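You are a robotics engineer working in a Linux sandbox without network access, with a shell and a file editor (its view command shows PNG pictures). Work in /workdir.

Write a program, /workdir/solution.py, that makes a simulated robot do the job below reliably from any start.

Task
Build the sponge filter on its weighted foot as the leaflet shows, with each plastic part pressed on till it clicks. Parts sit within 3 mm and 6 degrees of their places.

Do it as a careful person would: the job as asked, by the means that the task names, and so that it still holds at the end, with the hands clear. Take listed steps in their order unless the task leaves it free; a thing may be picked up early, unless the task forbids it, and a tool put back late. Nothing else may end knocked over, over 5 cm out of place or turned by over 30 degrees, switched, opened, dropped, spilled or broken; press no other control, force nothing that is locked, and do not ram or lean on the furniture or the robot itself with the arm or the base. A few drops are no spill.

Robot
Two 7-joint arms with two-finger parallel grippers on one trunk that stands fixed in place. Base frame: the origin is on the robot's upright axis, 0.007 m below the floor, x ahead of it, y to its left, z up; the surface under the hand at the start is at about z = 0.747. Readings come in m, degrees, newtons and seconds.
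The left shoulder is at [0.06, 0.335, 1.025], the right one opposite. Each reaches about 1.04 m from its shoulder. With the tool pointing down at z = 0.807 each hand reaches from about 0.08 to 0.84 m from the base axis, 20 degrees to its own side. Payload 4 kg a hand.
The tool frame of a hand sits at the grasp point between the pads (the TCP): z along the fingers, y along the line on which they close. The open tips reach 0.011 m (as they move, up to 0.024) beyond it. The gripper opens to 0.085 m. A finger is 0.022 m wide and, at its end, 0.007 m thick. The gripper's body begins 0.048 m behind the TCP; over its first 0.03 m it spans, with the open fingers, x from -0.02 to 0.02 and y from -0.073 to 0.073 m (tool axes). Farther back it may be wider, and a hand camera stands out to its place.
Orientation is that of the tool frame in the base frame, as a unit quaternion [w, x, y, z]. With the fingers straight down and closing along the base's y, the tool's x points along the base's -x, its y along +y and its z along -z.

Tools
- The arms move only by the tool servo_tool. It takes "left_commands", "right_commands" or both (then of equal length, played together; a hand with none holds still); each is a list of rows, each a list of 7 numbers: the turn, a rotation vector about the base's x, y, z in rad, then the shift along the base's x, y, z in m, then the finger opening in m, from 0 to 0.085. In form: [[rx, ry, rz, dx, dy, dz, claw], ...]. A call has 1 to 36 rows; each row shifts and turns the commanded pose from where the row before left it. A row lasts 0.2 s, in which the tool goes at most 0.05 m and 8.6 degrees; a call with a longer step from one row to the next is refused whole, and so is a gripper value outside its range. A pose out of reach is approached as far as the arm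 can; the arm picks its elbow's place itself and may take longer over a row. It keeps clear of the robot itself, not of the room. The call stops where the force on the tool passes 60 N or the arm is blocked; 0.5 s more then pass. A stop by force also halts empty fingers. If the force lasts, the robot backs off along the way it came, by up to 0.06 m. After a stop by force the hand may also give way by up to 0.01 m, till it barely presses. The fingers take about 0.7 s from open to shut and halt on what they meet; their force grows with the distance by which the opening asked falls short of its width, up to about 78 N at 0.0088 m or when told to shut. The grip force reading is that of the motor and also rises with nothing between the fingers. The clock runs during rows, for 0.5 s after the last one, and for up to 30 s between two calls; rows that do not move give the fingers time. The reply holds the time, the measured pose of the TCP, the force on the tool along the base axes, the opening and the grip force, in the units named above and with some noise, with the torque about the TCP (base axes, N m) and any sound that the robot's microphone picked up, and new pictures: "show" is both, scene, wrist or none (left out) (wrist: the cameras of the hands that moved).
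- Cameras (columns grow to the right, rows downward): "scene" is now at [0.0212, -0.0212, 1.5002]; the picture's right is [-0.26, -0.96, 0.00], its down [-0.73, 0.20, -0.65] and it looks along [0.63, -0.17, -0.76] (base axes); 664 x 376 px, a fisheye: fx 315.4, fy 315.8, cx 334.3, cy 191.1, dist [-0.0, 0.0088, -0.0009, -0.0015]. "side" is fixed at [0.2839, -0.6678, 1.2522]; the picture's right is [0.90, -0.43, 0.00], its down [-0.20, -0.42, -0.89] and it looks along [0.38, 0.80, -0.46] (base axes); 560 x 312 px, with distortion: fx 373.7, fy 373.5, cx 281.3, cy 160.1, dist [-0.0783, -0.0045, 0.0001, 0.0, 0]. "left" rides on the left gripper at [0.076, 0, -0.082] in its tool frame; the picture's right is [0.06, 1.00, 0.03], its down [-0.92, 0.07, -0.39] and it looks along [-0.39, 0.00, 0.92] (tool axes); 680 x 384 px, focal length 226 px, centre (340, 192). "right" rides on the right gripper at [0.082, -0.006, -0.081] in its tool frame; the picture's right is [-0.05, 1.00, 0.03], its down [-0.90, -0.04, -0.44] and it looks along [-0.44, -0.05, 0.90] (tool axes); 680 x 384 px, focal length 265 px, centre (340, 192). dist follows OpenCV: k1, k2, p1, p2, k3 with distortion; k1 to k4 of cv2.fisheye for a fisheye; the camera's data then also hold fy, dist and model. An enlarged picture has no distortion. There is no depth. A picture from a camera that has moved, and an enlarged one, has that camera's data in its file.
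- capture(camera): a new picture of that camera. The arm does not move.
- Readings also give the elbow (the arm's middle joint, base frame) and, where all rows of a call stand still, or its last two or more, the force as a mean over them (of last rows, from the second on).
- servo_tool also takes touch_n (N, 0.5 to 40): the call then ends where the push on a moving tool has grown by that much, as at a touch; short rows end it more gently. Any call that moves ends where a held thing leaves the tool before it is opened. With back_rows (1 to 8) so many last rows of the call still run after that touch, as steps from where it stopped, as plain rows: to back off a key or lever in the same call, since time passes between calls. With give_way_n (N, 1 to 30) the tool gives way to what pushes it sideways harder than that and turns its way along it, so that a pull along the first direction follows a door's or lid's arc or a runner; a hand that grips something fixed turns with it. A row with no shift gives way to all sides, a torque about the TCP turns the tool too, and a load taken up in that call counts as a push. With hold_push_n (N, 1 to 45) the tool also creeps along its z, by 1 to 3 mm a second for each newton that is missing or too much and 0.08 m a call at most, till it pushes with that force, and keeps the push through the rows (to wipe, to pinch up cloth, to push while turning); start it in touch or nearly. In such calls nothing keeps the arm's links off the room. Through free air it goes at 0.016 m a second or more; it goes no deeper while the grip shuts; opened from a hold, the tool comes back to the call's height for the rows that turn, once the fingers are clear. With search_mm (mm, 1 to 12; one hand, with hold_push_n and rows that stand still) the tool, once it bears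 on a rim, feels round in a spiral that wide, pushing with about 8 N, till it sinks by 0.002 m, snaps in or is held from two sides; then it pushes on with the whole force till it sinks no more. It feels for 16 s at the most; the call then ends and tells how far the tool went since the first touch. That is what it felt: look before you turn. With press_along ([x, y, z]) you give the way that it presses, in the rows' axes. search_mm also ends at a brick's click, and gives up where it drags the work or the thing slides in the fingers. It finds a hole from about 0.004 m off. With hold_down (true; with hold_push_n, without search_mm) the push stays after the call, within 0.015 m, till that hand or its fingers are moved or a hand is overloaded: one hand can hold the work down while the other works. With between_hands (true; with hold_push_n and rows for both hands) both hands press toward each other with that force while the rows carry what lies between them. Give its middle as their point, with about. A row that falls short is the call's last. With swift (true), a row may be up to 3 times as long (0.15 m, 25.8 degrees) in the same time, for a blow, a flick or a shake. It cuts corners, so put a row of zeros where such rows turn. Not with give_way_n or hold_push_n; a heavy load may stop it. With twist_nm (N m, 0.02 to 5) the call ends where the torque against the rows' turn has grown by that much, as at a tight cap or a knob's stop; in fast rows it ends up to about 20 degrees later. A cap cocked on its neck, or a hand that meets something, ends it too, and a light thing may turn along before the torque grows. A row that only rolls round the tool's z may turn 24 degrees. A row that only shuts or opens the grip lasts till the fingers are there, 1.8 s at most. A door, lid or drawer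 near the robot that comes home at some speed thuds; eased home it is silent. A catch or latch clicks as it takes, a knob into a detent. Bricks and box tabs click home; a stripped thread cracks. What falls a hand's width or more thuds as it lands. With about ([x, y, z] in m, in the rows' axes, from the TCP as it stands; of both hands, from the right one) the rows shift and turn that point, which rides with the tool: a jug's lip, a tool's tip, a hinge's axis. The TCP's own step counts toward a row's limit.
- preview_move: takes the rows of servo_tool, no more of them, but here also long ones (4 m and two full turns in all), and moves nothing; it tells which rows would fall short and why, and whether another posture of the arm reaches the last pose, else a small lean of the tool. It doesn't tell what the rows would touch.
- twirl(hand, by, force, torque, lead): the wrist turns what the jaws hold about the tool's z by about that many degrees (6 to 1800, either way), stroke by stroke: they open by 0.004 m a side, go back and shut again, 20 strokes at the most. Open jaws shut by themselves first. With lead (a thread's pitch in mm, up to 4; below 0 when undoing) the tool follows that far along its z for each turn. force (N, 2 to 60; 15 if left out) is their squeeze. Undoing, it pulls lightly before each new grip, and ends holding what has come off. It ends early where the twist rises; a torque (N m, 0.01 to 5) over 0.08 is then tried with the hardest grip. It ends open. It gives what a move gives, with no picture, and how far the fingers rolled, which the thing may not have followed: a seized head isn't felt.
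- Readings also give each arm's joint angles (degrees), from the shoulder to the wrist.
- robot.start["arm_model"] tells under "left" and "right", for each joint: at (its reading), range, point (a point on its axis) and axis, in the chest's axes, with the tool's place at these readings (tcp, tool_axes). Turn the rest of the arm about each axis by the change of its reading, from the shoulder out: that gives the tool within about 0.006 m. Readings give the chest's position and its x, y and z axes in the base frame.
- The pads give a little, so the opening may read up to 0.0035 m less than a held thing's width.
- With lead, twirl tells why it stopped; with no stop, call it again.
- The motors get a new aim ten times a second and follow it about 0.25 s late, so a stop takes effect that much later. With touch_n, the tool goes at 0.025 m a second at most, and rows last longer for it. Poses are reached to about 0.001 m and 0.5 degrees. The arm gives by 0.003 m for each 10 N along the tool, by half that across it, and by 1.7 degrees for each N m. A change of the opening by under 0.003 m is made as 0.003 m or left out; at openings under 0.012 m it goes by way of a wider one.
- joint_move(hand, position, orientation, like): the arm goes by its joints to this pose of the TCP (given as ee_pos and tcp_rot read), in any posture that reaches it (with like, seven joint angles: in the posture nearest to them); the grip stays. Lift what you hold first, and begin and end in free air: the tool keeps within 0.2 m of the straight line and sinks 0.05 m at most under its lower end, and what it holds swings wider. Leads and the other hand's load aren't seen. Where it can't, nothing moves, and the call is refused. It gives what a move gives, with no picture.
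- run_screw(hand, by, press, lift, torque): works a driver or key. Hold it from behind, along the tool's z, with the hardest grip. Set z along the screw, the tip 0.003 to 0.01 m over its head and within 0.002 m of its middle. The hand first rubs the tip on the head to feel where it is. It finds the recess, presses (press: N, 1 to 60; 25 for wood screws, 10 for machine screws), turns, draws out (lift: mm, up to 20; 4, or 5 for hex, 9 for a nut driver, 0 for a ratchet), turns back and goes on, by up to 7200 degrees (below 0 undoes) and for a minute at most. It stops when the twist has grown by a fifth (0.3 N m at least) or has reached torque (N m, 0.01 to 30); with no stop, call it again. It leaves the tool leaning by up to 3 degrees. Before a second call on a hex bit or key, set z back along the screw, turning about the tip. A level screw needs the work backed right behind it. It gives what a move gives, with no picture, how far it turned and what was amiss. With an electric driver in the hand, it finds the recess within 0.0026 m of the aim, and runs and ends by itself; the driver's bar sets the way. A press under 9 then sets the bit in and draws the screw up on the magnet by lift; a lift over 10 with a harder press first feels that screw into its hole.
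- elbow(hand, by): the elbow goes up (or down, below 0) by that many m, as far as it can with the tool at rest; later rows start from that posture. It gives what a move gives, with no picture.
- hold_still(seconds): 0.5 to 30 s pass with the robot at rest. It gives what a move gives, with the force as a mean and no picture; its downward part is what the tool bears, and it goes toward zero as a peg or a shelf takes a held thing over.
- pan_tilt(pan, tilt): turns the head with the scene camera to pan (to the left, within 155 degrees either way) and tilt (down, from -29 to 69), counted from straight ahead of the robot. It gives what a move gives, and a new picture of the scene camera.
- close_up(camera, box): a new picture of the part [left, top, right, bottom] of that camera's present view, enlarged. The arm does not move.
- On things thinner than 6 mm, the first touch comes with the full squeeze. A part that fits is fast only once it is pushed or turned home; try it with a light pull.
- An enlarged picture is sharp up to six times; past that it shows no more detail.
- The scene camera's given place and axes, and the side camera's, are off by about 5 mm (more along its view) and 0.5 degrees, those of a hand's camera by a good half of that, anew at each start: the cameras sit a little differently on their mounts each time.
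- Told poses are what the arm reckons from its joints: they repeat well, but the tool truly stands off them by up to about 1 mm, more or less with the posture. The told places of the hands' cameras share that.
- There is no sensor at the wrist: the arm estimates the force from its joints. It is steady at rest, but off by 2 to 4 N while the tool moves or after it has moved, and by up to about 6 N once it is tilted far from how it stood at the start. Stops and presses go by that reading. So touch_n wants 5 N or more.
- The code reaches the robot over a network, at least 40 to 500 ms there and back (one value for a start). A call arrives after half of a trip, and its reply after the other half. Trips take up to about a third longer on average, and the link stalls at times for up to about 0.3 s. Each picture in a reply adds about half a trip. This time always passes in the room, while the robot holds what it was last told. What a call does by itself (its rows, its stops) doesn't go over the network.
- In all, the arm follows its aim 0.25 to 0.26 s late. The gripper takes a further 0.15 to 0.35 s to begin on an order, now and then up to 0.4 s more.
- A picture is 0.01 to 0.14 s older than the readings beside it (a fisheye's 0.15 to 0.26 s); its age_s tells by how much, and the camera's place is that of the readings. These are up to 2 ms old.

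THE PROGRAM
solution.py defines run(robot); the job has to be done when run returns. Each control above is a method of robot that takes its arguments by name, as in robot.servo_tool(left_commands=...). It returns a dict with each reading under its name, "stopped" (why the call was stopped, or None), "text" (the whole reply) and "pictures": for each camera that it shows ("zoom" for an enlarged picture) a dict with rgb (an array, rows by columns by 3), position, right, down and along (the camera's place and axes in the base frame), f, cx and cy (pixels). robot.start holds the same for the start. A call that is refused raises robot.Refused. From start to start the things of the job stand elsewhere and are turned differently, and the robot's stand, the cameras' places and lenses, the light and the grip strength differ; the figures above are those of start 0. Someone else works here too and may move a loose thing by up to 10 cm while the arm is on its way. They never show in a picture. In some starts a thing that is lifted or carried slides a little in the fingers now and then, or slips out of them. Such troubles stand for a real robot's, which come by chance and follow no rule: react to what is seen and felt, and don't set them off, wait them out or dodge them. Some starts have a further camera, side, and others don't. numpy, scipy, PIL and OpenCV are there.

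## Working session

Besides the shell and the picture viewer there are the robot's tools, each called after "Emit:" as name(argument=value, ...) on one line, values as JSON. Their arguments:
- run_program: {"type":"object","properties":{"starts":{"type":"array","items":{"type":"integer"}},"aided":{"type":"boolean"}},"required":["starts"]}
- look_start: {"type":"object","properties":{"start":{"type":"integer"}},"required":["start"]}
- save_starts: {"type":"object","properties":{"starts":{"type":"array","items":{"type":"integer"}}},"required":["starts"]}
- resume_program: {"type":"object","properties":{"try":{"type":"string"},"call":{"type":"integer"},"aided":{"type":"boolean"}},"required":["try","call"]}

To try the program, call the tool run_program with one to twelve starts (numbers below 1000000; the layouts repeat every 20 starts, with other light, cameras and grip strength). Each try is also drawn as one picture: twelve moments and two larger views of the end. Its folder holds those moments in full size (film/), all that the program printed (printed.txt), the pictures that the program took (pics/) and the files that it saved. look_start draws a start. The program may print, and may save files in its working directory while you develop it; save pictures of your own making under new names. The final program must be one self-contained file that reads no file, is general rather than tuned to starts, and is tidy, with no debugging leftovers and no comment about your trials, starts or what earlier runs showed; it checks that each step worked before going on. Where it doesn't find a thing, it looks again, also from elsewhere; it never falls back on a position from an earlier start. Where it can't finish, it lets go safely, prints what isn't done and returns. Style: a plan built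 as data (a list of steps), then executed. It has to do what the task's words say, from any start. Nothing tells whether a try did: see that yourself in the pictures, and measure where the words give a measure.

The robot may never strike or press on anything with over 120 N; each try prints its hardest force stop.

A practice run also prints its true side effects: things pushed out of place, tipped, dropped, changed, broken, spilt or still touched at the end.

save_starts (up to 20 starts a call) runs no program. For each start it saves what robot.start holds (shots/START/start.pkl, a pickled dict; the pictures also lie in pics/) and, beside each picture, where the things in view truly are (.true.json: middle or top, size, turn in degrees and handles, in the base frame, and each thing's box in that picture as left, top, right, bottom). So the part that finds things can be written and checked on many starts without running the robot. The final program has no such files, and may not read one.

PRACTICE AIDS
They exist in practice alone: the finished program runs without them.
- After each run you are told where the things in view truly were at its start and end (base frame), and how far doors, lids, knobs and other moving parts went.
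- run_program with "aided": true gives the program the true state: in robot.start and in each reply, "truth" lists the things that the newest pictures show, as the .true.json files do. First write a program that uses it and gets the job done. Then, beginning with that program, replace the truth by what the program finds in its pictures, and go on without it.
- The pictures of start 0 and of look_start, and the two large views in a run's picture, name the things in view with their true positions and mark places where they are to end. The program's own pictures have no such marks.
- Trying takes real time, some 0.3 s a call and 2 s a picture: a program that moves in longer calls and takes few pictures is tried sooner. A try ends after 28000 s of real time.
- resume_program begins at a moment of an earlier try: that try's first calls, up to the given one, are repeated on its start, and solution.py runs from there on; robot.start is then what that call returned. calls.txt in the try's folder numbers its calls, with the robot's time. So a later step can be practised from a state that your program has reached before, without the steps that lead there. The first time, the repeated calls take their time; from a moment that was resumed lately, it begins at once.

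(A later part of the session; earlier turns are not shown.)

```bash
cd /workdir && cat dev/src/40_finding.py
```

```text
# ---------------------------------------------------------------- finding the things in pictures

WORK_AREA = (0.25, 1.1), (-0.85, 0.8)


@dataclass
class Sighting:
    """Where a thing seems to be from one eye, with the share of its picture that agrees."""

    score: float
    pose: Pose
    eye: np.ndarray

    def middle_when(self, thing, R, level):
        """The point of the line of sight at which the thing's middle is if it rests turned by R."""
        ray = self.pose @ thing.shape.middle - self.eye
        under = 0 if thing is FOOT or thing in BOARDS else BOARD_HEIGHT / 2
        return self.eye + ray * (level + under + thing.shape.rest_height(R) - self.eye[2]) / ray[2]


def peaks(response, least, share, radius, count):
    """The middles of the highest hills of a response, each cut off at this share of its height."""
    found = []
    while len(found) < count and response.max() > least:
        _, height, _, top = cv2.minMaxLoc(response)
        near = cv2.circle(np.zeros(response.shape, np.uint8), top, int(radius), 1, -1)
        hills = cv2.connectedComponents(near * (response > share * height))[1]
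        hill = hills == hills[top[::-1]]
        response[grown(np.uint8(hill), 3) > 0] = 0
        found.append(np.argwhere(hill).mean(0)[::-1])
    return found


class TableMap:
    """Close-ups from one place, joined to a picture of the table's plane at 1 mm a pixel and evened out in light."""

    def __init__(self, pictures, level):
        (near, far), (right, left) = WORK_AREA
        eye = pictures[0].camera.p
        chart = Picture(np.zeros((round((far - near) / MM), round((left - right) / MM), 3), np.float32),
                        Pose(np.c_[-Y, -X, -Z], eye), (eye[2] - level) / MM,
                        np.array([left - eye[1], far - eye[0]]) / MM)
        self.chart, self.level = chart, level
        self.points = chart.on_level(np.dstack(np.meshgrid(*map(np.arange, chart.size))), level)
        total = np.full((*self.points.shape[:2], 1), 1e-6, np.float32)
        for picture in pictures:
            pixels = np.float32(picture.project(self.points))
            weight = replace(picture, image=depth_in(np.pad(np.ones(picture.size[::-1] - 2), 1)).clip(0, 40))
            weight = weight.sample(pixels)[..., None]
            chart.image += picture.sample(pixels) * weight
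            total += weight
        chart.image /= total
        self.open = total[..., 0] >= 1
        for screen in pictures[0].screens:
            self.cover(*screen)
        self.even_out()
        chart.image[total[..., 0] < 1] = 1

    def even_out(self):
        small = cv2.resize(self.chart.image * self.open[..., None], None, fx=0.125, fy=0.125,
                           interpolation=cv2.INTER_AREA)
        light = np.ones_like(small)
        for sigma in (20, 12, 8):
            bare = (np.linalg.norm(tones(small / light) / (0.35, 0.09, 0.09), axis=2, keepdims=True) < 1).repeat(3, 2)
            light = (blurred(small * bare, sigma) + 0.01 * light) / (blurred(bare, sigma) + 0.01)
        self.chart.image /= cv2.resize(light, tuple(self.chart.size))

    def cover(self, shape, pose):
        self.open &= grown(self.chart.silhouette(shape, pose), 5) == 0

    def claim(self, thing, pose):
        """Take the pixels of this thing out of the search for others."""
        inside = grown(self.chart.silhouette(thing.shape, pose), 3) > 0
        self.open[inside] &= thing.colour(self.chart.image[inside]) < 0.2

    def colour_spots(self, thing):
        """Pixels round which the thing's colour gathers in about its size."""
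        likeness = thing.colour(blurred(self.chart.image, 1)[::2, ::2]) * self.open[::2, ::2]
        size = thing.shape.radius / (2 * MM)
        return peaks(blurred(likeness, 0.7 * size) - blurred(likeness, 2 * size), 0.06, 0.35, thing.shape.reach / MM, 4)

    def circle_spots(self, thing):
        """Pixels round which edges form a circle as wide as the thing."""
        maps = edge_maps(blurred(self.chart.image, 1)[::2, ::2])
        rim = np.round(circle(thing.shape.radius / (2 * MM), 0, 16)).astype(int)
        response = np.mean([np.roll(grown(maps[k % 8], 1), (-v, -u), (0, 1)) for k, (u, v, _) in enumerate(rim)], 0)
        return peaks(blurred(response, 0.7) * (depth_in(self.open) > 10)[::2, ::2],
                     0.3, 0.7, thing.shape.radius / MM, 2)

    def sightings(self, thing):
        """The thing tried in all its rests at its likely spots; the best come first."""
        spots = self.colour_spots(thing)
        if thing in (FOOT, *RINGS):
            spots += [spot for spot in self.circle_spots(thing) if all(np.linalg.norm(spot - s) > 8 for s in spots)]
        score = attrgetter("score")
        found = [max((self.sighting(thing, rest, 2 * spot) for rest in thing.rests), key=score) for spot in spots]
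        return sorted(found, key=score, reverse=True)

    def sighting(self, thing, rest, pixel):
        shape, eye, turns = thing.shape, self.chart.camera.p, thing.turns(*rest, 3 if thing in BOARDS else 12)
        rough = Sighting(0, shape.centred(turns[0], self.chart.on_level(pixel, self.level)), eye)
        step, slack = max(shape.reach / 40, 0.8 * MM), min(0.5 * shape.reach, 0.04)
        score, pose = search(shape, [self.chart], rough.middle_when(thing, turns[0], self.level), turns,
                             offsets_within((slack, slack, 0), step), thing.colour, step)[0]
        return Sighting(score * (1 if rest[0] == thing.rests[0][0] else 0.9), pose, eye)

    def bare_points(self):
        """Points of the table with nothing round them."""
        bare = np.linalg.norm(tones(blurred(self.chart.image, 2)) / (0.5, 0.1, 0.1), axis=2) < 1
        return self.points[::20, ::20][depth_in(np.pad((bare & self.open)[:-1], ((0, 1), (0, 0))))[::20, ::20] > 25]

    def clutter(self):
        """Points that cover all else of some size on the table, each thing taken for a heap."""
        odd = np.linalg.norm(tones(blurred(self.chart.image, 2)) / (1.1, 0.25, 0.25), axis=2) > 1
        heaps = grown(np.uint8(depth_in(odd & self.open) > 12), 12)
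        heights = np.minimum(15 + 1.5 * depth_in(heaps), 110) * MM
        return (self.points + heights[..., None] * Z)[::6, ::6][heaps[::6, ::6] > 0]


def colour_share(thing, pose, pictures):
    shares = [thing.colour(picture.sample(pixels)) for picture in pictures
              if len(pixels := picture.surface(thing.shape, pose))]
    return np.concatenate([[0.0], *shares]).mean()


def merit(thing, fit, pictures):
    """How well edges and colour bear a fit out, from 0 to 1."""
    return fit.support * (0.7 + 0.3 * colour_share(thing, fit.pose, pictures))


CHANCE, LIKELY, SURE, CERTAIN = 0.25, 0.3, 0.4, 0.64
ON_THE_LEVEL = {"shift": np.array([0.02, 0.02, 0.0001]), "swing": np.array([0.03, 0.03, 10])}


def best_poses(hits, count):
    return [pose for _, pose in sorted(hits, key=first, reverse=True)[:count]]


def best_fit(thing, guesses, pictures, **doubts):
    """Refine each of these poses: the merit and the pose of the fit that accounts for the most edges beyond chance."""
    span = max(2 * MM, thing.shape.reach / 20)
    fits = [refine([Fit(thing.shape, pose, **doubts)], pictures, span)[0] for pose in guesses]
    best = max(fits, key=lambda fit: (merit(thing, fit, pictures) - CHANCE) * fit.extent)
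    return merit(thing, best, pictures), best.pose


def measured_pose(thing, sighting, pictures, level):
    """The merit and the pose of the thing's best fit, about where it was sighted, in pictures from several places."""
    slack, step, doubts = (0.035, 0.035, 0.02) if thing is FOOT else (0.018, 0.018, 0.012), 12, {}
    if thing in BOARDS:
        slack, step, doubts = (0.02, 0.02, 0), 3, ON_THE_LEVEL
    offsets = offsets_within(slack, max(thing.shape.reach / 28, 0.8 * MM))
    best = -1, None
    for rests in (thing.rests, thing.leans):
        if rests and best[0] < 0.65:
            hits = []
            for turns in (thing.turns(*rest, step) for rest in rests):
                middle = sighting.middle_when(thing, turns[0], level)
                hits += search(thing.shape, pictures, middle, turns, offsets, thing.colour)[:2]
            best = max(best, best_fit(thing, best_poses(hits, 5), pictures, **doubts), key=first)
    if best[0] < 0.75:
        best = best_fit(thing, nudged(thing, best[1], pictures), pictures, **doubts)
    return best[0], core_right_way_up(best[1], pictures) if thing is CORE else best[1]


def nudged(thing, pose, pictures):
    """Poses round this one, above all in the ways that the first two pictures hardly tell apart."""
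    middle, step = pose @ thing.shape.middle, max(thing.shape.reach / 20, MM)
    yield from map(pose.shifted, offsets_within((1, 1, 0), 1) * step)
    if thing not in BOARDS:
        a, b = (unit(middle - picture.camera.p) for picture in pictures[:2])
        for angle, depth in grid((-12, -6, 0, 6, 12), (-2, 0, 2)):
            yield pose.turned(turn(unit(np.cross(a, b)), angle), middle).shifted(depth * step * unit(a + b))
        if not thing.round:
            yield from (pose @ Pose(turn(Z, spin)) for spin in range(20, 360, 20))


def core_right_way_up(pose, pictures):
    """The core's slots come nearer to its lower end than to its upper one."""
    def slots_near_lower_end(pose):
        points = pose @ np.vstack([circle(10.8 * MM, z * MM, 90) for z in (14, 16, 18)])
        return sum(np.abs(np.diff(picture.sample(picture.project(points))[:, 1]))
                   @ picture.behind((CORE.shape, pose)).shows(points)[1:] for picture in pictures)

    if pose.z[2] > 0.9:
        return pose
    return max(pose, pose @ CORE.end_for_end, key=slots_near_lower_end)


def find_pegs(board, pictures):
    """The pose of the pair of pegs at one end of the board, or None if it has none."""
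    fits = [refine([Fit(PEGS, board @ Pose(turn(Z, angle)), 2 * MM, 0.5)], pictures)[0] for angle in (0, 180)]
    best = max(fits, key=attrgetter("support"))
    return best.pose if best.support > 0.28 else None


def find_leaflet(picture, places):
    """The rough pose of the leaflet, known by its dark first and last drawings, at one of these places; or None."""
    light = replace(picture, image=blurred(tones(picture.image)[..., 0], 4 * MM * picture.scale(places.mean(0))))
    ink = (PANELS[[0, -1], None] + offsets_within((0.025, 0, 0), 0.025) - 0.01 * Z).reshape(-1, 3)
    paper = (PANELS[1:-1, None] + grid((-0.034, 0.034), [0], (-0.015, 0.008))).reshape(-1, 3)
    hits = []
    for yaw in range(-126, -53, 3):
        R = turn(Z, yaw) @ turn(X, -LEAFLET_LEAN)
        dark, white = (light.sample(picture.project(places[:, None] + probes @ R.T)) for probes in (ink, paper))
        scores = white.mean(1) - 2 * white.std(1) - dark.mean(1) - dark.std(1)
        hits.append((scores.max(), Pose(R, places[scores.argmax()])))
    score, pose = max(hits, key=first)
    return pose if score > 0.4 else None


def fitted_leaflet(picture, rough):
    turns = [turn(Z, yaw) @ rough.R for yaw in range(-12, 13)]
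    hits = search(LEAFLET, [picture], rough @ LEAFLET.middle, turns, offsets_within((0.03, 0.03, 0), 2 * MM),
                  pixel=2.5 * MM)
    return refine([Fit(LEAFLET, hits[0][1], **ON_THE_LEVEL)], [picture], 4 * MM)[0].pose


def read_ring_order(picture, leaflet):
    """The rings in the order of the panels that bring them in, each drawn in the middle of its panel."""
    drawn = {CERAMIC: (-0.5, 0.1, -0.2), COARSE: (-1.1, -0.8, 0.6), FINE: (-1.4, 0, 0)}

    def tone(panel, aside):
        patch = PANELS[panel - 1] + aside * X + offsets_within((0.01, 0, 0.006), 2 * MM)
        return np.median(tones(picture.sample(picture.project(leaflet @ patch))), 0)

    seen = np.array([tone(panel, 0) - tone(panel, -0.036) for panel in RING_PANELS])
    return min(itertools.permutations(RINGS), key=lambda order: ((seen - [drawn[part] for part in order]) ** 2).sum())
```

```bash
cd /workdir && cat dev/src/50_scene.py && cat dev/e22.py && cat dev/e20.py
```

```text
# ---------------------------------------------------------------- what is known of the table

ROUGH_TABLE_HEIGHT = 0.74
ROOM_BESIDE_LEAFLET, ROOM_BEHIND_LEAFLET = 0.8, 0.16


class Setback(Exception):
    """Something did not go as meant, and has to be taken up anew from what is seen."""


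class Relief:
    """The heights of what stands on the table, on a grid of 1 mm. Rough points are given a wide berth."""

    CORNER, ROWS, COLUMNS = np.array([0.2, -1.0, 0]), 1000, 2000

    def __init__(self, level, exact, rough):
        berth = cv2.dilate(self.layer(level, rough + 6 * MM * Z), np.ones((21, 21), np.uint8))
        heights = np.maximum(self.layer(level, exact), berth)
        self.widened = cache(lambda margin: grown(heights, margin) if margin < 10 else
                             cv2.dilate(heights, np.ones((2 * margin + 1,) * 2, np.uint8)))

    def cells(self, points):
        return np.int32(np.round(points[:, :2] / MM) @ (self.COLUMNS, 1))

    def layer(self, level, points):
        heights = np.full(self.ROWS * self.COLUMNS, level, np.float32)
        np.maximum.at(heights, self.cells(points - self.CORNER).clip(0, len(heights) - 1), np.float32(points[:, 2]))
        return heights.reshape(self.ROWS, self.COLUMNS)

    def clearance(self, points, places, margin):
        """For the points moved to each of the places, their least height over all within the margin (mm) of them."""
        places = np.atleast_2d(places)
        under = self.widened(margin).take(self.cells(places - self.CORNER)[:, None] + self.cells(points), mode="clip")
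        return (np.float32(points[:, 2]) - under).min(1) + places[:, 2]


class Scene:
    """Built are the parts of the filter so far, with their poses on the foot; fast are those that clicked."""

    def __init__(self):
        self.level = ROUGH_TABLE_HEIGHT
        self.bare = grid(spaced(0.4, 0.8, 0.02), spaced(-0.4, 0.4, 0.02), [self.level])
        self.clutter = np.empty((0, 3))
        self.foot = self.leaflet = None
        self.built, self.fast = {FOOT: Pose()}, [FOOT]
        self.sighted, self.measured, self.pegs = {}, {}, {}

    @property
    def socket(self):
        return self.fast[-1]

    @property
    def top(self):
        return self.foot @ self.built[self.socket] @ (self.socket.shape.height * Z)

    def filter_shape(self, without=None):
        pieces = [(part.shape, pose) for part, pose in self.built.items() if part is not without]
        return Shape(*(piece for shape, pose in pieces for piece in shape.pieces_at(pose)))

    def screens(self, without=None):
        tall = (self.filter_shape(without), self.foot), (LEAFLET, self.leaflet)
        return [(shape, pose) for shape, pose in tall if pose]

    def relief(self, without=None):
        exact = [(thing.shape, pose) for thing, pose in self.measured.items() if thing is not without]
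        exact += [(PEGS, pose) for pose in self.pegs.values()] + [(self.filter_shape(without), self.foot)]
        rough = [(thing.shape, seen[0].pose) for thing, seen in self.sighted.items()
                 if seen and thing is not without and thing not in self.measured] + [(LEAFLET, self.leaflet)]
        exact, rough = ([pose @ shape.skin for shape, pose in things if pose] for things in (exact, rough))
        return Relief(self.level, np.vstack([np.empty((0, 3)), *exact]), np.vstack([self.clutter, *rough]))

    def leeway(self, points):
        """How far these points keep from where there may be walls."""
        if not self.leaflet:
            return np.inf
        beside, behind = np.array([self.leaflet.x, np.cross(Z, self.leaflet.x)]) @ (points - self.leaflet.p).T
        return min(ROOM_BESIDE_LEAFLET - abs(beside).max(), ROOM_BEHIND_LEAFLET - behind.max())

    def take_in(self, table):
        """Note anew from a map of the table where all loose things seem to be. Gives their sightings."""
        self.sighted, self.measured, self.pegs = {}, {}, {}
        for screen in self.screens():
            table.cover(*screen)
        for thing in (*PARTS, *BOARDS):
            if not (self.foot and thing in self.built):
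                self.sighted[thing] = table.sightings(thing)
                for sighting in self.sighted[thing][:1]:
                    table.claim(thing, sighting.pose)
        for thing, sightings in self.sighted.items():
            for sighting in sightings[:1]:
                table.cover(thing.shape, sighting.pose)
        self.bare, self.clutter = table.bare_points(), table.clutter()
        return self.sighted

    def measure(self, thing, pictures):
        """Note a sighted thing's pose if pictures from several places show it surely. Tells the merit of the fit."""
        sure, pose = measured_pose(thing, self.sighted[thing][0], pictures, self.level)
        if sure < SURE:
            self.measured.pop(thing, None)
            return sure
        lowest = (pose @ thing.shape.corners)[:, 2].min()
        gap = min(lowest - self.level, lowest - self.level - BOARD_HEIGHT, key=abs)
        self.measured[thing] = pose.shifted(-gap * Z) if self.foot and gap < 3 * MM else pose
        if thing in BOARDS:
            parts = [(part.shape, self.measured[part]) for part in PARTS if part in self.measured]
            self.pegs[thing] = find_pegs(pose, [picture.behind(*parts) for picture in pictures])
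        else:
            self.clutter = self.clutter[np.linalg.norm(level_part(self.clutter - pose.p), axis=1) > 0.07]
        return sure

    def neighbours(self, thing, within):
        """The sighted things that come within this distance of the thing, the nearest first."""
        middle = self.sighted[thing][0].pose @ thing.shape.middle
        gaps = {other: np.linalg.norm(level_part(seen[0].pose @ other.shape.skin - middle), axis=1).min()
                - thing.shape.radius
                for other, seen in self.sighted.items() if seen and other is not thing}
        return sorted((other for other in gaps if gaps[other] < within), key=gaps.get)

    def free_spots(self):
        """A bare spot with room round it in easy reach of each hand."""
        spots = self.bare[self.relief().clearance(np.zeros((1, 3)), self.bare, 60) > -MM]
        return [min(spots, key=lambda spot: np.hypot(spot[0] - 0.52, spot[1] - y)) for y in (-0.1, 0.1) if len(spots)]

    def forget(self, thing):
        self.sighted.pop(thing, None)
        self.measured.pop(thing, None)

    def add(self, step, pose):
        """Note that the step's part, seen at this pose on the foot, is home."""
        self.forget(step.part)
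        self.built[step.part] = Pose(pose.tilted_to(0), step.seat * Z + (0 if step.clicks else level_part(pose.p)))
        if step.clicks:
            self.fast.append(step.part)

    def remove_socket(self):
        del self.built[self.fast.pop()]

    def follow_filter(self, picture):
        """Find the filter again, in case it has been moved. Tells whether the picture shows it."""
        shape, hits = self.filter_shape(), []
        for reach in (0, 0.12):
            for offset in offsets_within((reach, reach, 0), 0.04):
                middle = self.foot @ shape.middle + offset
                if replace(picture, screens=()).shows(middle[None])[0]:
                    hits += search(shape, [picture], middle, [self.foot.R], offsets_within((0.022, 0.022, 0), MM),
                                   pixel=1.5 * MM)
            fits = [refine([Fit(shape, pose, **ON_THE_LEVEL)], [picture], 3 * MM)[0] for pose in best_poses(hits, 3)]
            best = max(fits, key=attrgetter("support"), default=None)
            if best and best.support > SURE:
                if np.linalg.norm(best.pose.p - self.foot.p) > 6 * MM:
                    self.foot = Pose(self.foot.R, best.pose.p)
                return True
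        return False
"""foot measurement under rough sightings, on the pictures of earlier runs"""
exec(open('/workdir/dev/runpics.py').read())
rng=np.random.default_rng(int(sys.argv[1])); bad=n=0; t=time.time()
runs=sorted(glob.glob('runs/057_*')+glob.glob('runs/048_*')+glob.glob('runs/040_*')+glob.glob('runs/034_*'))[int(sys.argv[1])::2]
for run in runs:
    mounts(run); V,cal=hand_views(run); P=[load_view(v,cal,1.5*MM)[1][0] for v in V[2:4]]
    m=re.search(r'follow True \[(.*?)\]',open(run+'/log.txt').read()); true=np.array(m[1].split(),float)*MM
    a,b_=[p.camera.p for p in P]; 
    ref=max((best_fit(FOOT,[Pose(p=true+dz*MM*Z)],P) for dz in(-2,-1,0,1,2)),key=first); out=[]
    if ref[0]<.5: print(run[5:],'skip'); continue
    for k in range(5):
        s=Sighting(1,Pose(p=true+rng.normal(0,1,3).clip(-2,2)*(.011,.011,0)),np.array([.02,0,1.5]))
        sure,pose=measured_pose(FOOT,s,P,true[2]+rng.uniform(-.012,.012)); e=np.linalg.norm(pose.p-ref[1].p)/MM
        n+=1; bad+=e>1.5
        if e>.6 or sure<ref[0]-.1: out.append('%.2f/%.1f'%(sure,e))
    if out or ref[0]<.72: print(run[5:],'ref %.2f'%ref[0],*out)
print('bad',bad,'of',n,'%.0fs'%(time.time()-t))
exec(open('/workdir/dev/replay.py').read())
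r=Replay(sys.argv[1]); b=r.b
mp=measured_pose
def measured_pose(thing,sighting,pictures,level):
    o=mp(thing,sighting,pictures,level); print(thing.name,len(pictures),'%.2f'%o[0],o[1].p/MM,'tilt %.1f'%angle_between(Z,o[1].z),'sighting',sighting.pose.p/MM,level); return o
b.surveyor.begin()
for h in b.hands: print(h.side,h.camera_error.p/MM,np.degrees(rotation_vector(h.camera_error.R)))
print(b.scene.foot.p/MM,b.surveyor.head_correction.p/MM)
```

```bash
cd /workdir && cat dev/src/80_surveying.py && cat dev/src/20_vision.py
```

```text
# ---------------------------------------------------------------- looking round

HEAD_TILT = 47
HEAD_TILES = (0.17, 0.65), (-0.25, 0.21), (-0.72, -0.21)


def shift_in(picture, shape, pose, slack, colour=None):
    """By how much, across the line of sight, the picture shows the shape off this pose."""
    middle, pixel = pose @ shape.middle, max(shape.reach / 90, 0.4 * MM)
    ray = unit(middle - picture.camera.p)
    aside = unit(np.cross(ray, picture.camera.y))
    offsets = offsets_within((slack, slack), pixel) @ [aside, np.cross(ray, aside)]
    return search(shape, [replace(picture, doubt=0)], middle, [pose.R], offsets, colour, pixel)[0][1].p - pose.p


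class Surveyor:
    """Keeps the scene up to date with the cameras of the head and of the hands."""

    def __init__(self, link, scene, hands):
        self.link, self.scene, self.hands = link, scene, hands
        self.head_correction = Pose()

    def begin(self):
        """Find the leaflet, the foot and the table's height. Tells the order of the rings."""
        scene = self.scene
        if not scene.foot:
            for hand in self.hands:
                hand.calibrate()
            self.link.call("pan_tilt", pan=0, tilt=HEAD_TILT)
            self.locate_leaflet()
            sighting = self.locate(FOOT)
            scene.foot = Pose(p=scene.measured[FOOT].p)
            scene.level = scene.foot.p[2]
            scene.forget(FOOT)
            if sighting.eye[0] < WORK_AREA[0][0]:
                seen = sighting.middle_when(FOOT, scene.foot.R, scene.level)
                self.head_correction = Pose(p=scene.foot @ FOOT.shape.middle - seen)
        picture = self.locate_leaflet()
        return read_ring_order(picture, scene.leaflet)

    def head_view(self):
        for hand in self.hands:
            hand.park()
        return View(self.link, "scene", self.head_correction, self.scene.bare,
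                    screens=self.hands[0].screens(), doubt=0.7 * MM)

    def views_ahead(self):
        yield self.head_view()
        for hand in self.hands:
            hand.travel(Pose(pointing(-15 * hand.outward, 80), (0.6, 0.25 * hand.outward, 1.0)))
            yield hand.view(MM)

    def locate_leaflet(self):
        """Find the leaflet and give a close-up of it."""
        scene = self.scene
        places = grid(spaced(0.6, 1.05, 0.008), spaced(-0.45, 0.45, 0.008), [scene.level])
        far_side = grid((0.7, 1.1), (-0.55, 0.55), (scene.level, scene.level + 0.2))
        for view in self.views_ahead():
            pose = find_leaflet(view.close_up(far_side), places)
            if pose:
                picture = view.around(pose @ LEAFLET.middle, 0.28)
                scene.leaflet = fitted_leaflet(picture, pose)
                return picture
        raise Setback("the leaflet is not to be seen")

    def overviews(self, wanted):
        """Sightings of the wanted thing: twice from the head, which notes all else too, then from the hands."""
        scene = self.scene
        for count in (1, 3):
            view = self.head_view()
            tiles = [view.close_up(grid((0.4, 0.7, 1.0), tile, [scene.level])) for tile in HEAD_TILES]
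            table = TableMap(tiles, scene.level)
            if scene.foot:
                scene.follow_filter(table.chart)
            yield scene.take_in(table)[wanted][:count]
        for point in grid((0.6, 0.8, 0.45), (-0.2, 0.2, 0, -0.45, 0.45), [scene.level]):
            hand = self.hand_for(point)
            with suppress(Setback):
                hand.look_at(point, heading_of(point - hand.arm.shoulder), 60, distance=0.32)
                table = TableMap([hand.view(MM).whole.behind(*scene.screens())], scene.level)
                yield table.sightings(wanted)[:1]

    def hand_for(self, point):
        return min(self.hands, key=lambda hand: np.linalg.norm(point - hand.arm.shoulder))

    def locate(self, thing):
        """Find the thing, and measure it and what stands near it. Gives the sighting that led to it."""
        scene, tried = self.scene, []
        for sightings in self.overviews(thing):
            for sighting in sightings:
                if sighting.score > 0.35 and sum(np.linalg.norm(sighting.pose.p - place) < 0.03 for place in tried) < 2:
                    tried.append(sighting.pose.p)
                    if self.measure(thing, sighting):
                        for other in scene.neighbours(thing, 0.06):
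                            if other not in scene.measured and scene.foot:
                                self.measure(other, scene.sighted[other][0])
                        return sighting
        raise Setback(f"the {thing.name} is not to be found")

    def measure(self, thing, sighting):
        """Look at a sighted thing from two sides, and if they leave a doubt, from above. Tells whether it is there."""
        scene, point = self.scene, sighting.pose @ thing.shape.middle
        scene.sighted[thing] = [sighting]
        hand, wholes, close_ups = self.hand_for(point), [], []
        with suppress(Setback):
            for swing, dip, apart in ((35, 55, 0), (-35, 55, 32), (0, 80, 25)):
                hand.look_at(point, heading_of(point - hand.arm.shoulder) + swing * hand.outward, dip,
                             apart=apart, unlike=wholes[-1].camera.p if wholes else None)
                view = hand.view(1.5 * MM)
                wholes.append(view.whole.behind(*scene.screens()))
                close_ups.append(view.around(point, thing.shape.reach + 0.025).behind(*scene.screens()))
                if apart and not LIKELY < scene.measure(thing, close_ups) < CERTAIN:
                    break
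        if thing not in scene.measured:
            return False
        for other in scene.neighbours(thing, 0.12) if scene.foot else ():
            middle = scene.sighted[other][0].pose @ other.shape.middle
            if other not in scene.measured and all(angle_between(middle - p.camera.p, p.camera.z) < 50 for p in wholes):
                scene.measure(other, wholes)
        return True

    def look_again(self, hand, part, pose):
        """The pose of a part that the hand is about to take, as its camera now sees it."""
        picture = hand.view(0.7 * MM).around(pose @ part.shape.middle, part.shape.reach + 0.012)
        picture = picture.behind(*self.scene.screens(without=part))
        guesses = pose, pose.shifted(shift_in(picture, part.shape, pose, 8 * MM, part.colour))
        sure, pose = best_fit(part, guesses, [picture], shift=3 * MM, swing=1)
        if sure < LIKELY:
            raise Setback(f"the {part.name} is no longer where it was")
        return pose


class Watcher:
    """A free hand that looks on at a step from across the heading of the working hand, and keeps off its way."""

    def __init__(self, scene, hand, step, across=None, way=()):
        self.scene, self.hand, self.step, self.way = scene, hand, step, way
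        self.heading = -hand.outward * WORKING_HEADING if across is None else across - hand.outward * 115
        self.take_place()

    def take_place(self, unlike=None):
        """Go where the filter is in view, see that it stands where it did, and make the view agree with its place."""
        scene, shape, before, worker = self.scene, self.scene.filter_shape(), self.scene.foot.p, self.hand.other
        self.hand.look_at(before + self.step.mouth * Z, self.heading, 25, 0.24, 37, unlike, self.way)
        self.view = view = self.hand.view(0.7 * MM)
        held = [(worker.load.part.shape, worker.pose @ worker.load.pose)] if worker.load else []
        seen = scene.follow_filter(replace(view.whole.behind(*held), doubt=MM))
        if not seen or np.linalg.norm(scene.foot.p - before) > 0.012:
            raise Setback("the filter is not where it was")
        picture = replace(view.around(scene.foot @ shape.middle, shape.reach + 0.015).behind(*held), doubt=0.01 * MM)
        rough = scene.foot.shifted(shift_in(picture, shape, scene.foot, 0.01))
        fit = refine([Fit(shape, rough, MM, 0.01)], [picture])[0]
        view.correction = view.correction.shifted(scene.foot.p - fit.pose.p)

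    def pictures(self, points):
        """Close-ups of these points and of the filter's top, from here and from a second place."""
        points = np.vstack([points, self.scene.top + grid((-0.03, 0.03), (-0.03, 0.03), (-0.035, 0))])
        picture = replace(self.view.close_up(points), screens=self.hand.screens())
        self.take_place(unlike=picture.camera.p)
        return [picture, self.view.close_up(points)]

    def part_near(self, forms, guesses, pictures, least, **doubts):
        """The pose of the part, in one of its forms, near one of the guesses; None if its merit is under the least.

        It is fitted together with the filter's top, so that their places come out true against each other.
        """
        scene, socket = self.scene, self.scene.socket
        in_view = [picture.behind(*scene.screens()) for picture in pictures]
        sure, pose, part = max(((*best_fit(form, guesses, in_view, **doubts), form) for form in forms), key=first)
        if sure < (least if colour_share(part, pose, in_view) > 0.25 else 0.48):
            return None
        rest = [(scene.filter_shape(without=socket), scene.foot)] if socket is not FOOT else []
        top, fit = refine([Fit(socket.shape, scene.foot @ scene.built[socket], 0.1 * MM, np.array([0.3, 0.3, 5])),
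                           Fit(part.shape, pose, **doubts)], [picture.behind(*rest) for picture in pictures], 1.2 * MM)
        return fit.pose.shifted(scene.top - top.pose @ (socket.shape.height * Z))

    def measure_load(self):
        """See how the part sits in the working hand. Tells where its lower end is, from the mouth of the step."""
        hand, part = self.hand.other, self.step.part
        forms = part.forms(hand.load.pose.inverse.y, 1 - hand.reading("finger_gap") / hand.load.width)
        shape, tool, held = forms[0].shape, hand.pose, hand.pose @ hand.load.pose
        middle = held @ shape.middle
        points = middle + 1.4 * (held @ shape.corners - middle)
        others, own = self.pictures(points), hand.view(2 * MM).close_up(points)
        in_view = [picture.behind(*self.scene.screens()) for picture in (own, *others)]
        turns = [turn(tool.y, angle) @ held.R for angle in spaced(-30, 30, np.degrees(1.2 * MM / shape.reach))]
        offsets = offsets_within((0.012, 0.004, 0.012), 0.6 * MM) @ tool.R.T
        hits = [hit for drop in (0, 0.018)
                for hit in search(shape, in_view, middle - drop * Z, turns, offsets, part.colour, 0.6 * MM)]
        guesses = best_poses(hits, 3)
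        own = replace(own.shifted(-shift_in(own, shape, guesses[0], 3 * MM, part.colour)), doubt=MM)
        pose = self.part_near(forms, guesses, [own, *others], LIKELY,
                              shift=5 * MM, swing=np.array([0.5, 10, 0.5]), axes=tool.R)
        if pose is None:
            hand.check_load(by_feel=True)
            raise Setback(f"the {part.name} sits badly in the fingers")
        hand.load.pose = tool.inverse @ pose
        return pose.p - self.scene.foot.p - self.step.mouth * Z

    def inspect(self):
        """The pose of the part on the foot, be it in line or perched on top; None if it isn't on the filter."""
        scene, step, part, shape = self.scene, self.step, self.step.part, self.step.part.shape
        self.take_place()
        span = np.vstack([circle(shape.radius + 0.012, z, 8) for z in (step.seat - 0.01, step.mouth + shape.height)])
        pictures = self.pictures(scene.foot @ span)
        in_view = [picture.behind(*scene.screens()) for picture in pictures]
        offsets = offsets_within((0.003, 0.003, 0.007), 0.5 * MM)
        hits = [search(shape, in_view, scene.foot @ shape.middle + height * Z, part.turns(*UPRIGHT),
                       offsets, part.colour, 0.6 * MM)[0]
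                for height in spaced(step.seat, step.mouth, 0.012)]
        turns = [R for tilt in range(12, 91, 13) for R in part.turns(tilt, 0)]
        perched = search(shape, in_view, scene.foot @ (step.mouth * Z + shape.middle / 2), turns,
                         offsets_within((0.018, 0.018, 0.025), MM), part.colour, MM)
        pose = self.part_near([part], best_poses(hits, 3) + best_poses(perched, 4), pictures, SURE, swing=10)
        return pose and scene.foot.inverse @ pose
# ---------------------------------------------------------------- pictures and model fitting

EDGE_CONTRAST = 0.035


@dataclass
class Picture:
    """A picture in which the table is about (1, 1, 1).

    Screens are (shape, pose) of what may be in the way; doubt is how far off the camera's place may be.
    """

    image: np.ndarray
    camera: Pose
    f: float
    centre: np.ndarray
    screens: tuple = ()
    doubt: float = 0.01 * MM
    fisheye: list = None

    @property
    def size(self):
        return np.array(self.image.shape[1::-1])

    def behind(self, *screens):
        return replace(self, screens=(*self.screens, *screens))

    def shifted(self, by):
        """The picture as if the camera, and all that is in its way, stood elsewhere."""
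        return replace(self, camera=self.camera.shifted(by),
                       screens=[(shape, pose.shifted(by)) for shape, pose in self.screens])

    def project(self, points):
        q = (points - self.camera.p) @ self.camera.R
        flat = q[..., :2] / np.maximum(q[..., 2:], 0.005)
        if self.fisheye is not None:
            angle = np.arctan(np.linalg.norm(flat, axis=-1, keepdims=True))
            flat = unit(flat) * angle * np.polyval([*self.fisheye[::-1], 1], angle ** 2)
        return self.f * flat + self.centre

    def ray(self, pixels):
        q = (np.asarray(pixels) - self.centre) / self.f
        return q @ self.camera.R[:, :2].T + self.camera.z

    def on_level(self, pixels, z):
        ray = self.ray(pixels)
        return self.camera.p + ray * (z - self.camera.p[2]) / ray[..., 2:]

    def scale(self, point):
        """Pixels to a metre at this point."""
        return self.f / ((point - self.camera.p) @ self.camera.z)

    def firmness(self, point):
        """The inverse covariance of the camera's place, which is least sure along the view of this point."""
        ray = unit(point - self.camera.p)
        return (np.eye(3) - 0.9 * np.outer(ray, ray)) / self.doubt ** 2

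    def shows(self, points):
        pixels = self.project(points)
        seen = ((pixels > 3) & (pixels < self.size - 4)).all(1)
        for shape, pose in self.screens:
            seen &= ~shape.hides(pose, self.camera.p, points)
        return seen

    def sample(self, pixels):
        u, v = np.atleast_2d(*np.moveaxis(pixels.astype(np.float32), -1, 0))
        colours = cv2.remap(self.image, u, v, cv2.INTER_LINEAR, borderMode=cv2.BORDER_REPLICATE)
        return colours.reshape(pixels.shape[:-1] + self.image.shape[2:])

    def window(self, point, half, pixel):
        """The square of this half width round a point, resampled to this pixel size (both in m)."""
        shrink = pixel * self.scale(point)
        count = int(2 * half / pixel) | 1
        corner = self.project(point) - shrink * (count // 2)
        image = cv2.GaussianBlur(self.image, (0, 0), 0.4 * shrink) if shrink > 1.3 else self.image
        image = cv2.warpAffine(image, np.c_[shrink * np.eye(2), corner], (count, count),
                               flags=cv2.INTER_LINEAR | cv2.WARP_INVERSE_MAP, borderMode=cv2.BORDER_REPLICATE)
        return replace(self, image=image, f=self.f / shrink, centre=(self.centre - corner) / shrink)

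    def silhouette(self, shape, pose):
        mask = np.zeros(self.image.shape[:2], np.uint8)
        for hull in shape.hulls:
            pixels = np.round(np.clip(self.project(pose @ hull), -2e4, 2e4) * 16).astype(np.int32)
            cv2.fillConvexPoly(mask, cv2.convexHull(pixels), 1, shift=4)
        return mask

    def outline(self, shape, pose, step):
        """The points of the shape's visible edges, their pixels and the edges' normals in the picture."""
        points, tangents = shape.edges(pose, self.camera.p, step)
        seen = self.shows(points)
        points, tangents = points[seen], tangents[seen]
        pixels = self.project(points)
        along = unit(self.project(points + 0.1 * MM * tangents) - pixels)
        return points, pixels, np.c_[-along[:, 1], along[:, 0]]

    def surface(self, shape, pose):
        """Pixels spread over what can be seen of the shape."""
        points = pose @ thinned(shape.skin, 701)
        return self.project(points[self.behind((shape, pose)).shows(points)])

    def nearest_edges(self, pixels, normals, span):
        """For each pixel, the offset along its normal to the likeliest edge within the span, and how sure that is."""
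        offsets = np.arange(-np.ceil(span) - 2, np.ceil(span) + 2.1, 0.5)
        line = pixels[:, None] + offsets[:, None] * normals[:, None]
        along = np.c_[normals[:, 1], -normals[:, 0]][:, None]
        colours = np.mean([self.sample(line + k * along) for k in (-2, -1, 0, 1, 2)], 0)
        slope = np.linalg.norm(colours[:, 3:] - colours[:, :-3], axis=2)
        contrast = (slope / (np.linalg.norm(colours[:, 3:] + colours[:, :-3], axis=2) / 2 + 0.3))[:, 1:-1]
        before, here, after = slope[:, :-2], slope[:, 1:-1], slope[:, 2:]
        place = (offsets[1:-4] + 0.75) + 0.25 * (after - before) / np.maximum(2 * here - before - after, 1e-6)
        sure = contrast ** 2 / (contrast ** 2 + EDGE_CONTRAST ** 2) * (here >= before) * (here > after)
        place = np.where(sure > 0, place, 0)
        best = np.arange(len(pixels)), (sure * contrast ** 0.3 * np.exp(-(place / span) ** 2)).argmax(1)
        return place[best], sure[best]


@dataclass
class Fit:
    """A shape at a pose that may be off by shift (m) along and by swing (degrees) about these axes.

    Once it is refined, extent is how many points of its edges are in view, and support the share of them that show.
    """

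    shape: Shape
    pose: Pose
    shift: object = 0.02
    swing: object = 30
    axes: np.ndarray = field(default_factory=lambda: np.eye(3))
    support: float = 0.0
    extent: int = 0

    @property
    def middle(self):
        return self.pose @ self.shape.middle

    @property
    def firmness(self):
        frame = np.kron(np.eye(2), self.axes)
        return frame / np.r_[np.radians(self.swing) * np.ones(3), self.shift * np.ones(3)] ** 2 @ frame.T


def refine(guesses, pictures, span=2 * MM):
    """Fit the guesses to the edges in the pictures, which may each slide by about their doubt."""
    fits = [replace(guess) for guess in guesses]
    prior = block_diag(*(fit.firmness for fit in fits), *(picture.firmness(fits[0].middle) for picture in pictures))
    state = np.zeros(len(prior))
    for share in (1, 1, 0.7, 0.5, 0.35, 0.25, 0, 0, 0):
        normal, right = prior.copy(), -prior @ state
        for i, fit in enumerate(fits):
            met = [[0.0] * 3]
            for k, picture in enumerate(pictures):
                columns = np.r_[6 * i + np.arange(6), 6 * len(fits) + 3 * k + np.arange(3)]
                slide = state[columns[6:]]
                others = [(other.shape, other.pose.shifted(slide)) for other in fits if other is not fit]
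                scale = picture.scale(fit.middle)
                points, pixels, normals = picture.behind(*others).outline(fit.shape, fit.pose.shifted(slide), 5 / scale)
                if len(points) < 8:
                    continue
                reach = max(share * span * scale, 2.5)
                offsets, sure = picture.nearest_edges(pixels, normals, reach)
                lean = ((pixels - picture.centre) * normals).sum(1) / picture.f
                pull = (np.c_[normals, -lean] @ picture.camera.R.T) * picture.scale(points)[:, None]
                rows = np.c_[np.cross(points - fit.middle, pull), pull, pull]
                weights = sure / (1 + (2.5 * offsets / reach) ** 2) ** 2 / reach ** 2
                normal[np.ix_(columns, columns)] += rows.T @ (rows * weights[:, None])
                right[columns] += rows.T @ (offsets * weights)
                met.append(sure * np.exp(-(offsets / max(1.2, 0.25 * MM * scale)) ** 2))
            fit.support, fit.extent = np.concatenate(met).mean(), sum(map(len, met))
        change = np.linalg.solve(normal, right)
        state += change
        for fit, (swing, shift) in zip(fits, change[:6 * len(fits)].reshape(-1, 2, 3)):
            fit.pose = fit.pose.turned(cv2.Rodrigues(swing)[0], fit.middle).shifted(shift)
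    return fits


def blurred(image, sigma):
    return cv2.GaussianBlur(np.float32(image), (0, 0), sigma)


def grown(mask, pixels):
    return cv2.dilate(mask, cv2.getStructuringElement(cv2.MORPH_ELLIPSE, (2 * pixels + 1,) * 2))


def depth_in(mask):
    """How far each pixel lies inside the mask."""
    return cv2.distanceTransform(np.uint8(mask), cv2.DIST_L2, 5)


def edge_maps(image):
    """For each of eight directions of the normal, how much each pixel looks like such an edge."""
    image = blurred(image, 0.6)
    gx, gy = cv2.Sobel(image, -1, 1, 0, scale=1 / 8), cv2.Sobel(image, -1, 0, 1, scale=1 / 8)
    xx, xy, yy = (gx * gx).sum(2), (gx * gy).sum(2), (gy * gy).sum(2)
    power = xx + yy + 1e-9
    sure = power / (power + (EDGE_CONTRAST * (np.linalg.norm(image, axis=2) + 0.3)) ** 2)
    angles = np.arange(8) * np.pi / 8
    return [blurred(sure * ((c * c * xx + 2 * c * s * xy + s * s * yy) / power) ** 4, 0.7)
            for c, s in zip(np.cos(angles), np.sin(angles))]


class Matcher:
    """Scores a shape in one picture for small offsets of its middle, by edges and by colour."""

    def __init__(self, shape, picture, middle, offsets, colour, pixel):
        self.shape, self.whole, self.middle, self.colour, self.pixel = shape, picture, middle, colour, pixel
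        shifts = (picture.project(middle + offsets) - picture.project(middle)) / (pixel * picture.scale(middle))
        shifts = shifts.clip(-70, 70)
        self.slack = int(np.abs(shifts).max()) + 1
        self.shifts = tuple(np.round(shifts).astype(int).T[::-1] + self.slack)
        stretch = np.linalg.norm(picture.ray(picture.project(middle)))
        self.view = picture.window(middle, 1.3 * stretch * shape.reach + (self.slack + 7) * pixel, pixel)
        maps = edge_maps(self.view.image) + ([np.float32(colour(self.view.image))] if colour else [])
        self.maps = np.lib.stride_tricks.sliding_window_view(np.array(maps), (2 * self.slack + 1,) * 2, (1, 2))

    def mean(self, channels, pixels):
        u, v = np.clip(np.round(pixels).astype(int) - self.slack, 0, self.maps.shape[1] - 1).T
        return self.maps[channels, v, u].sum(0) / (len(pixels) + 3)

    def colour_in(self, mask):
        pixels = thinned(np.argwhere(mask)[:, ::-1], 97)
        points = self.view.camera.p + self.view.ray(pixels) * self.view.f / self.view.scale(self.middle)
        return self.mean(8, pixels[self.whole.shows(points)])

    def scores(self, R):
        pose = self.shape.centred(R, self.middle)
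        points, _, normals = self.whole.outline(self.shape, pose, 2.5 * self.pixel)
        channels = np.round(np.arctan2(normals[:, 1], normals[:, 0]) * 8 / np.pi).astype(int) % 8
        score = self.mean(channels, self.view.project(points))
        if self.colour:
            mask = self.view.silhouette(self.shape, pose)
            score = score + 0.6 * (self.colour_in(mask) - self.colour_in(grown(mask, 4) - grown(mask, 1)))
        return grown(score, round(self.whole.doubt / self.pixel))[self.shifts]


def search(shape, pictures, middle, turns, offsets, colour=None, pixel=None):
    """Try the shape in each of the turns with its middle at each of the offsets: (score, pose), the best first."""
    matchers = [Matcher(shape, picture, middle, offsets, colour, pixel or shape.reach / 28) for picture in pictures]
    hits = []
    for R in turns:
        scores = np.mean([matcher.scores(R) for matcher in matchers], 0)
        hits.append((scores.max(), shape.centred(R, middle + offsets[scores == scores.max()].mean(0))))
    return sorted(hits, key=first, reverse=True)


def offsets_within(extents, step):
    return grid(*(spaced(-extent, extent, step) for extent in extents))


def tones(image):
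    """Lightness, redness and blueness of each pixel, as logarithms; all three are 0 for the table."""
    r, g, b = np.moveaxis(np.log((image + 0.05) / 1.05), -1, 0)
    return np.stack([(r + g + b) / 3, r - g, b - g], -1)


def colour_within(lightness, redness, blueness):
    """A function that tells, from 0 to 1, how well pixels keep within these ranges of tones."""
    low, high = np.float32([lightness, redness, blueness]).T

    def likeness(image):
        seen = tones(image)
        beyond = np.maximum(low - seen, seen - high).clip(0) / np.float32([0.2, 0.06, 0.06])
        return np.exp(-(beyond ** 2).sum(-1))

    return likeness


def commonest_colour(colours):
    """The colour round which most of these colours lie."""
    spread = tones(colours / np.median(colours)) / (0.25, 0.05, 0.05)
    near = np.linalg.norm(thinned(spread, 150)[:, None] - spread, axis=2) < 1.5
    return np.median(colours[near[near.sum(1).argmax()]], 0) + 1e-3
```

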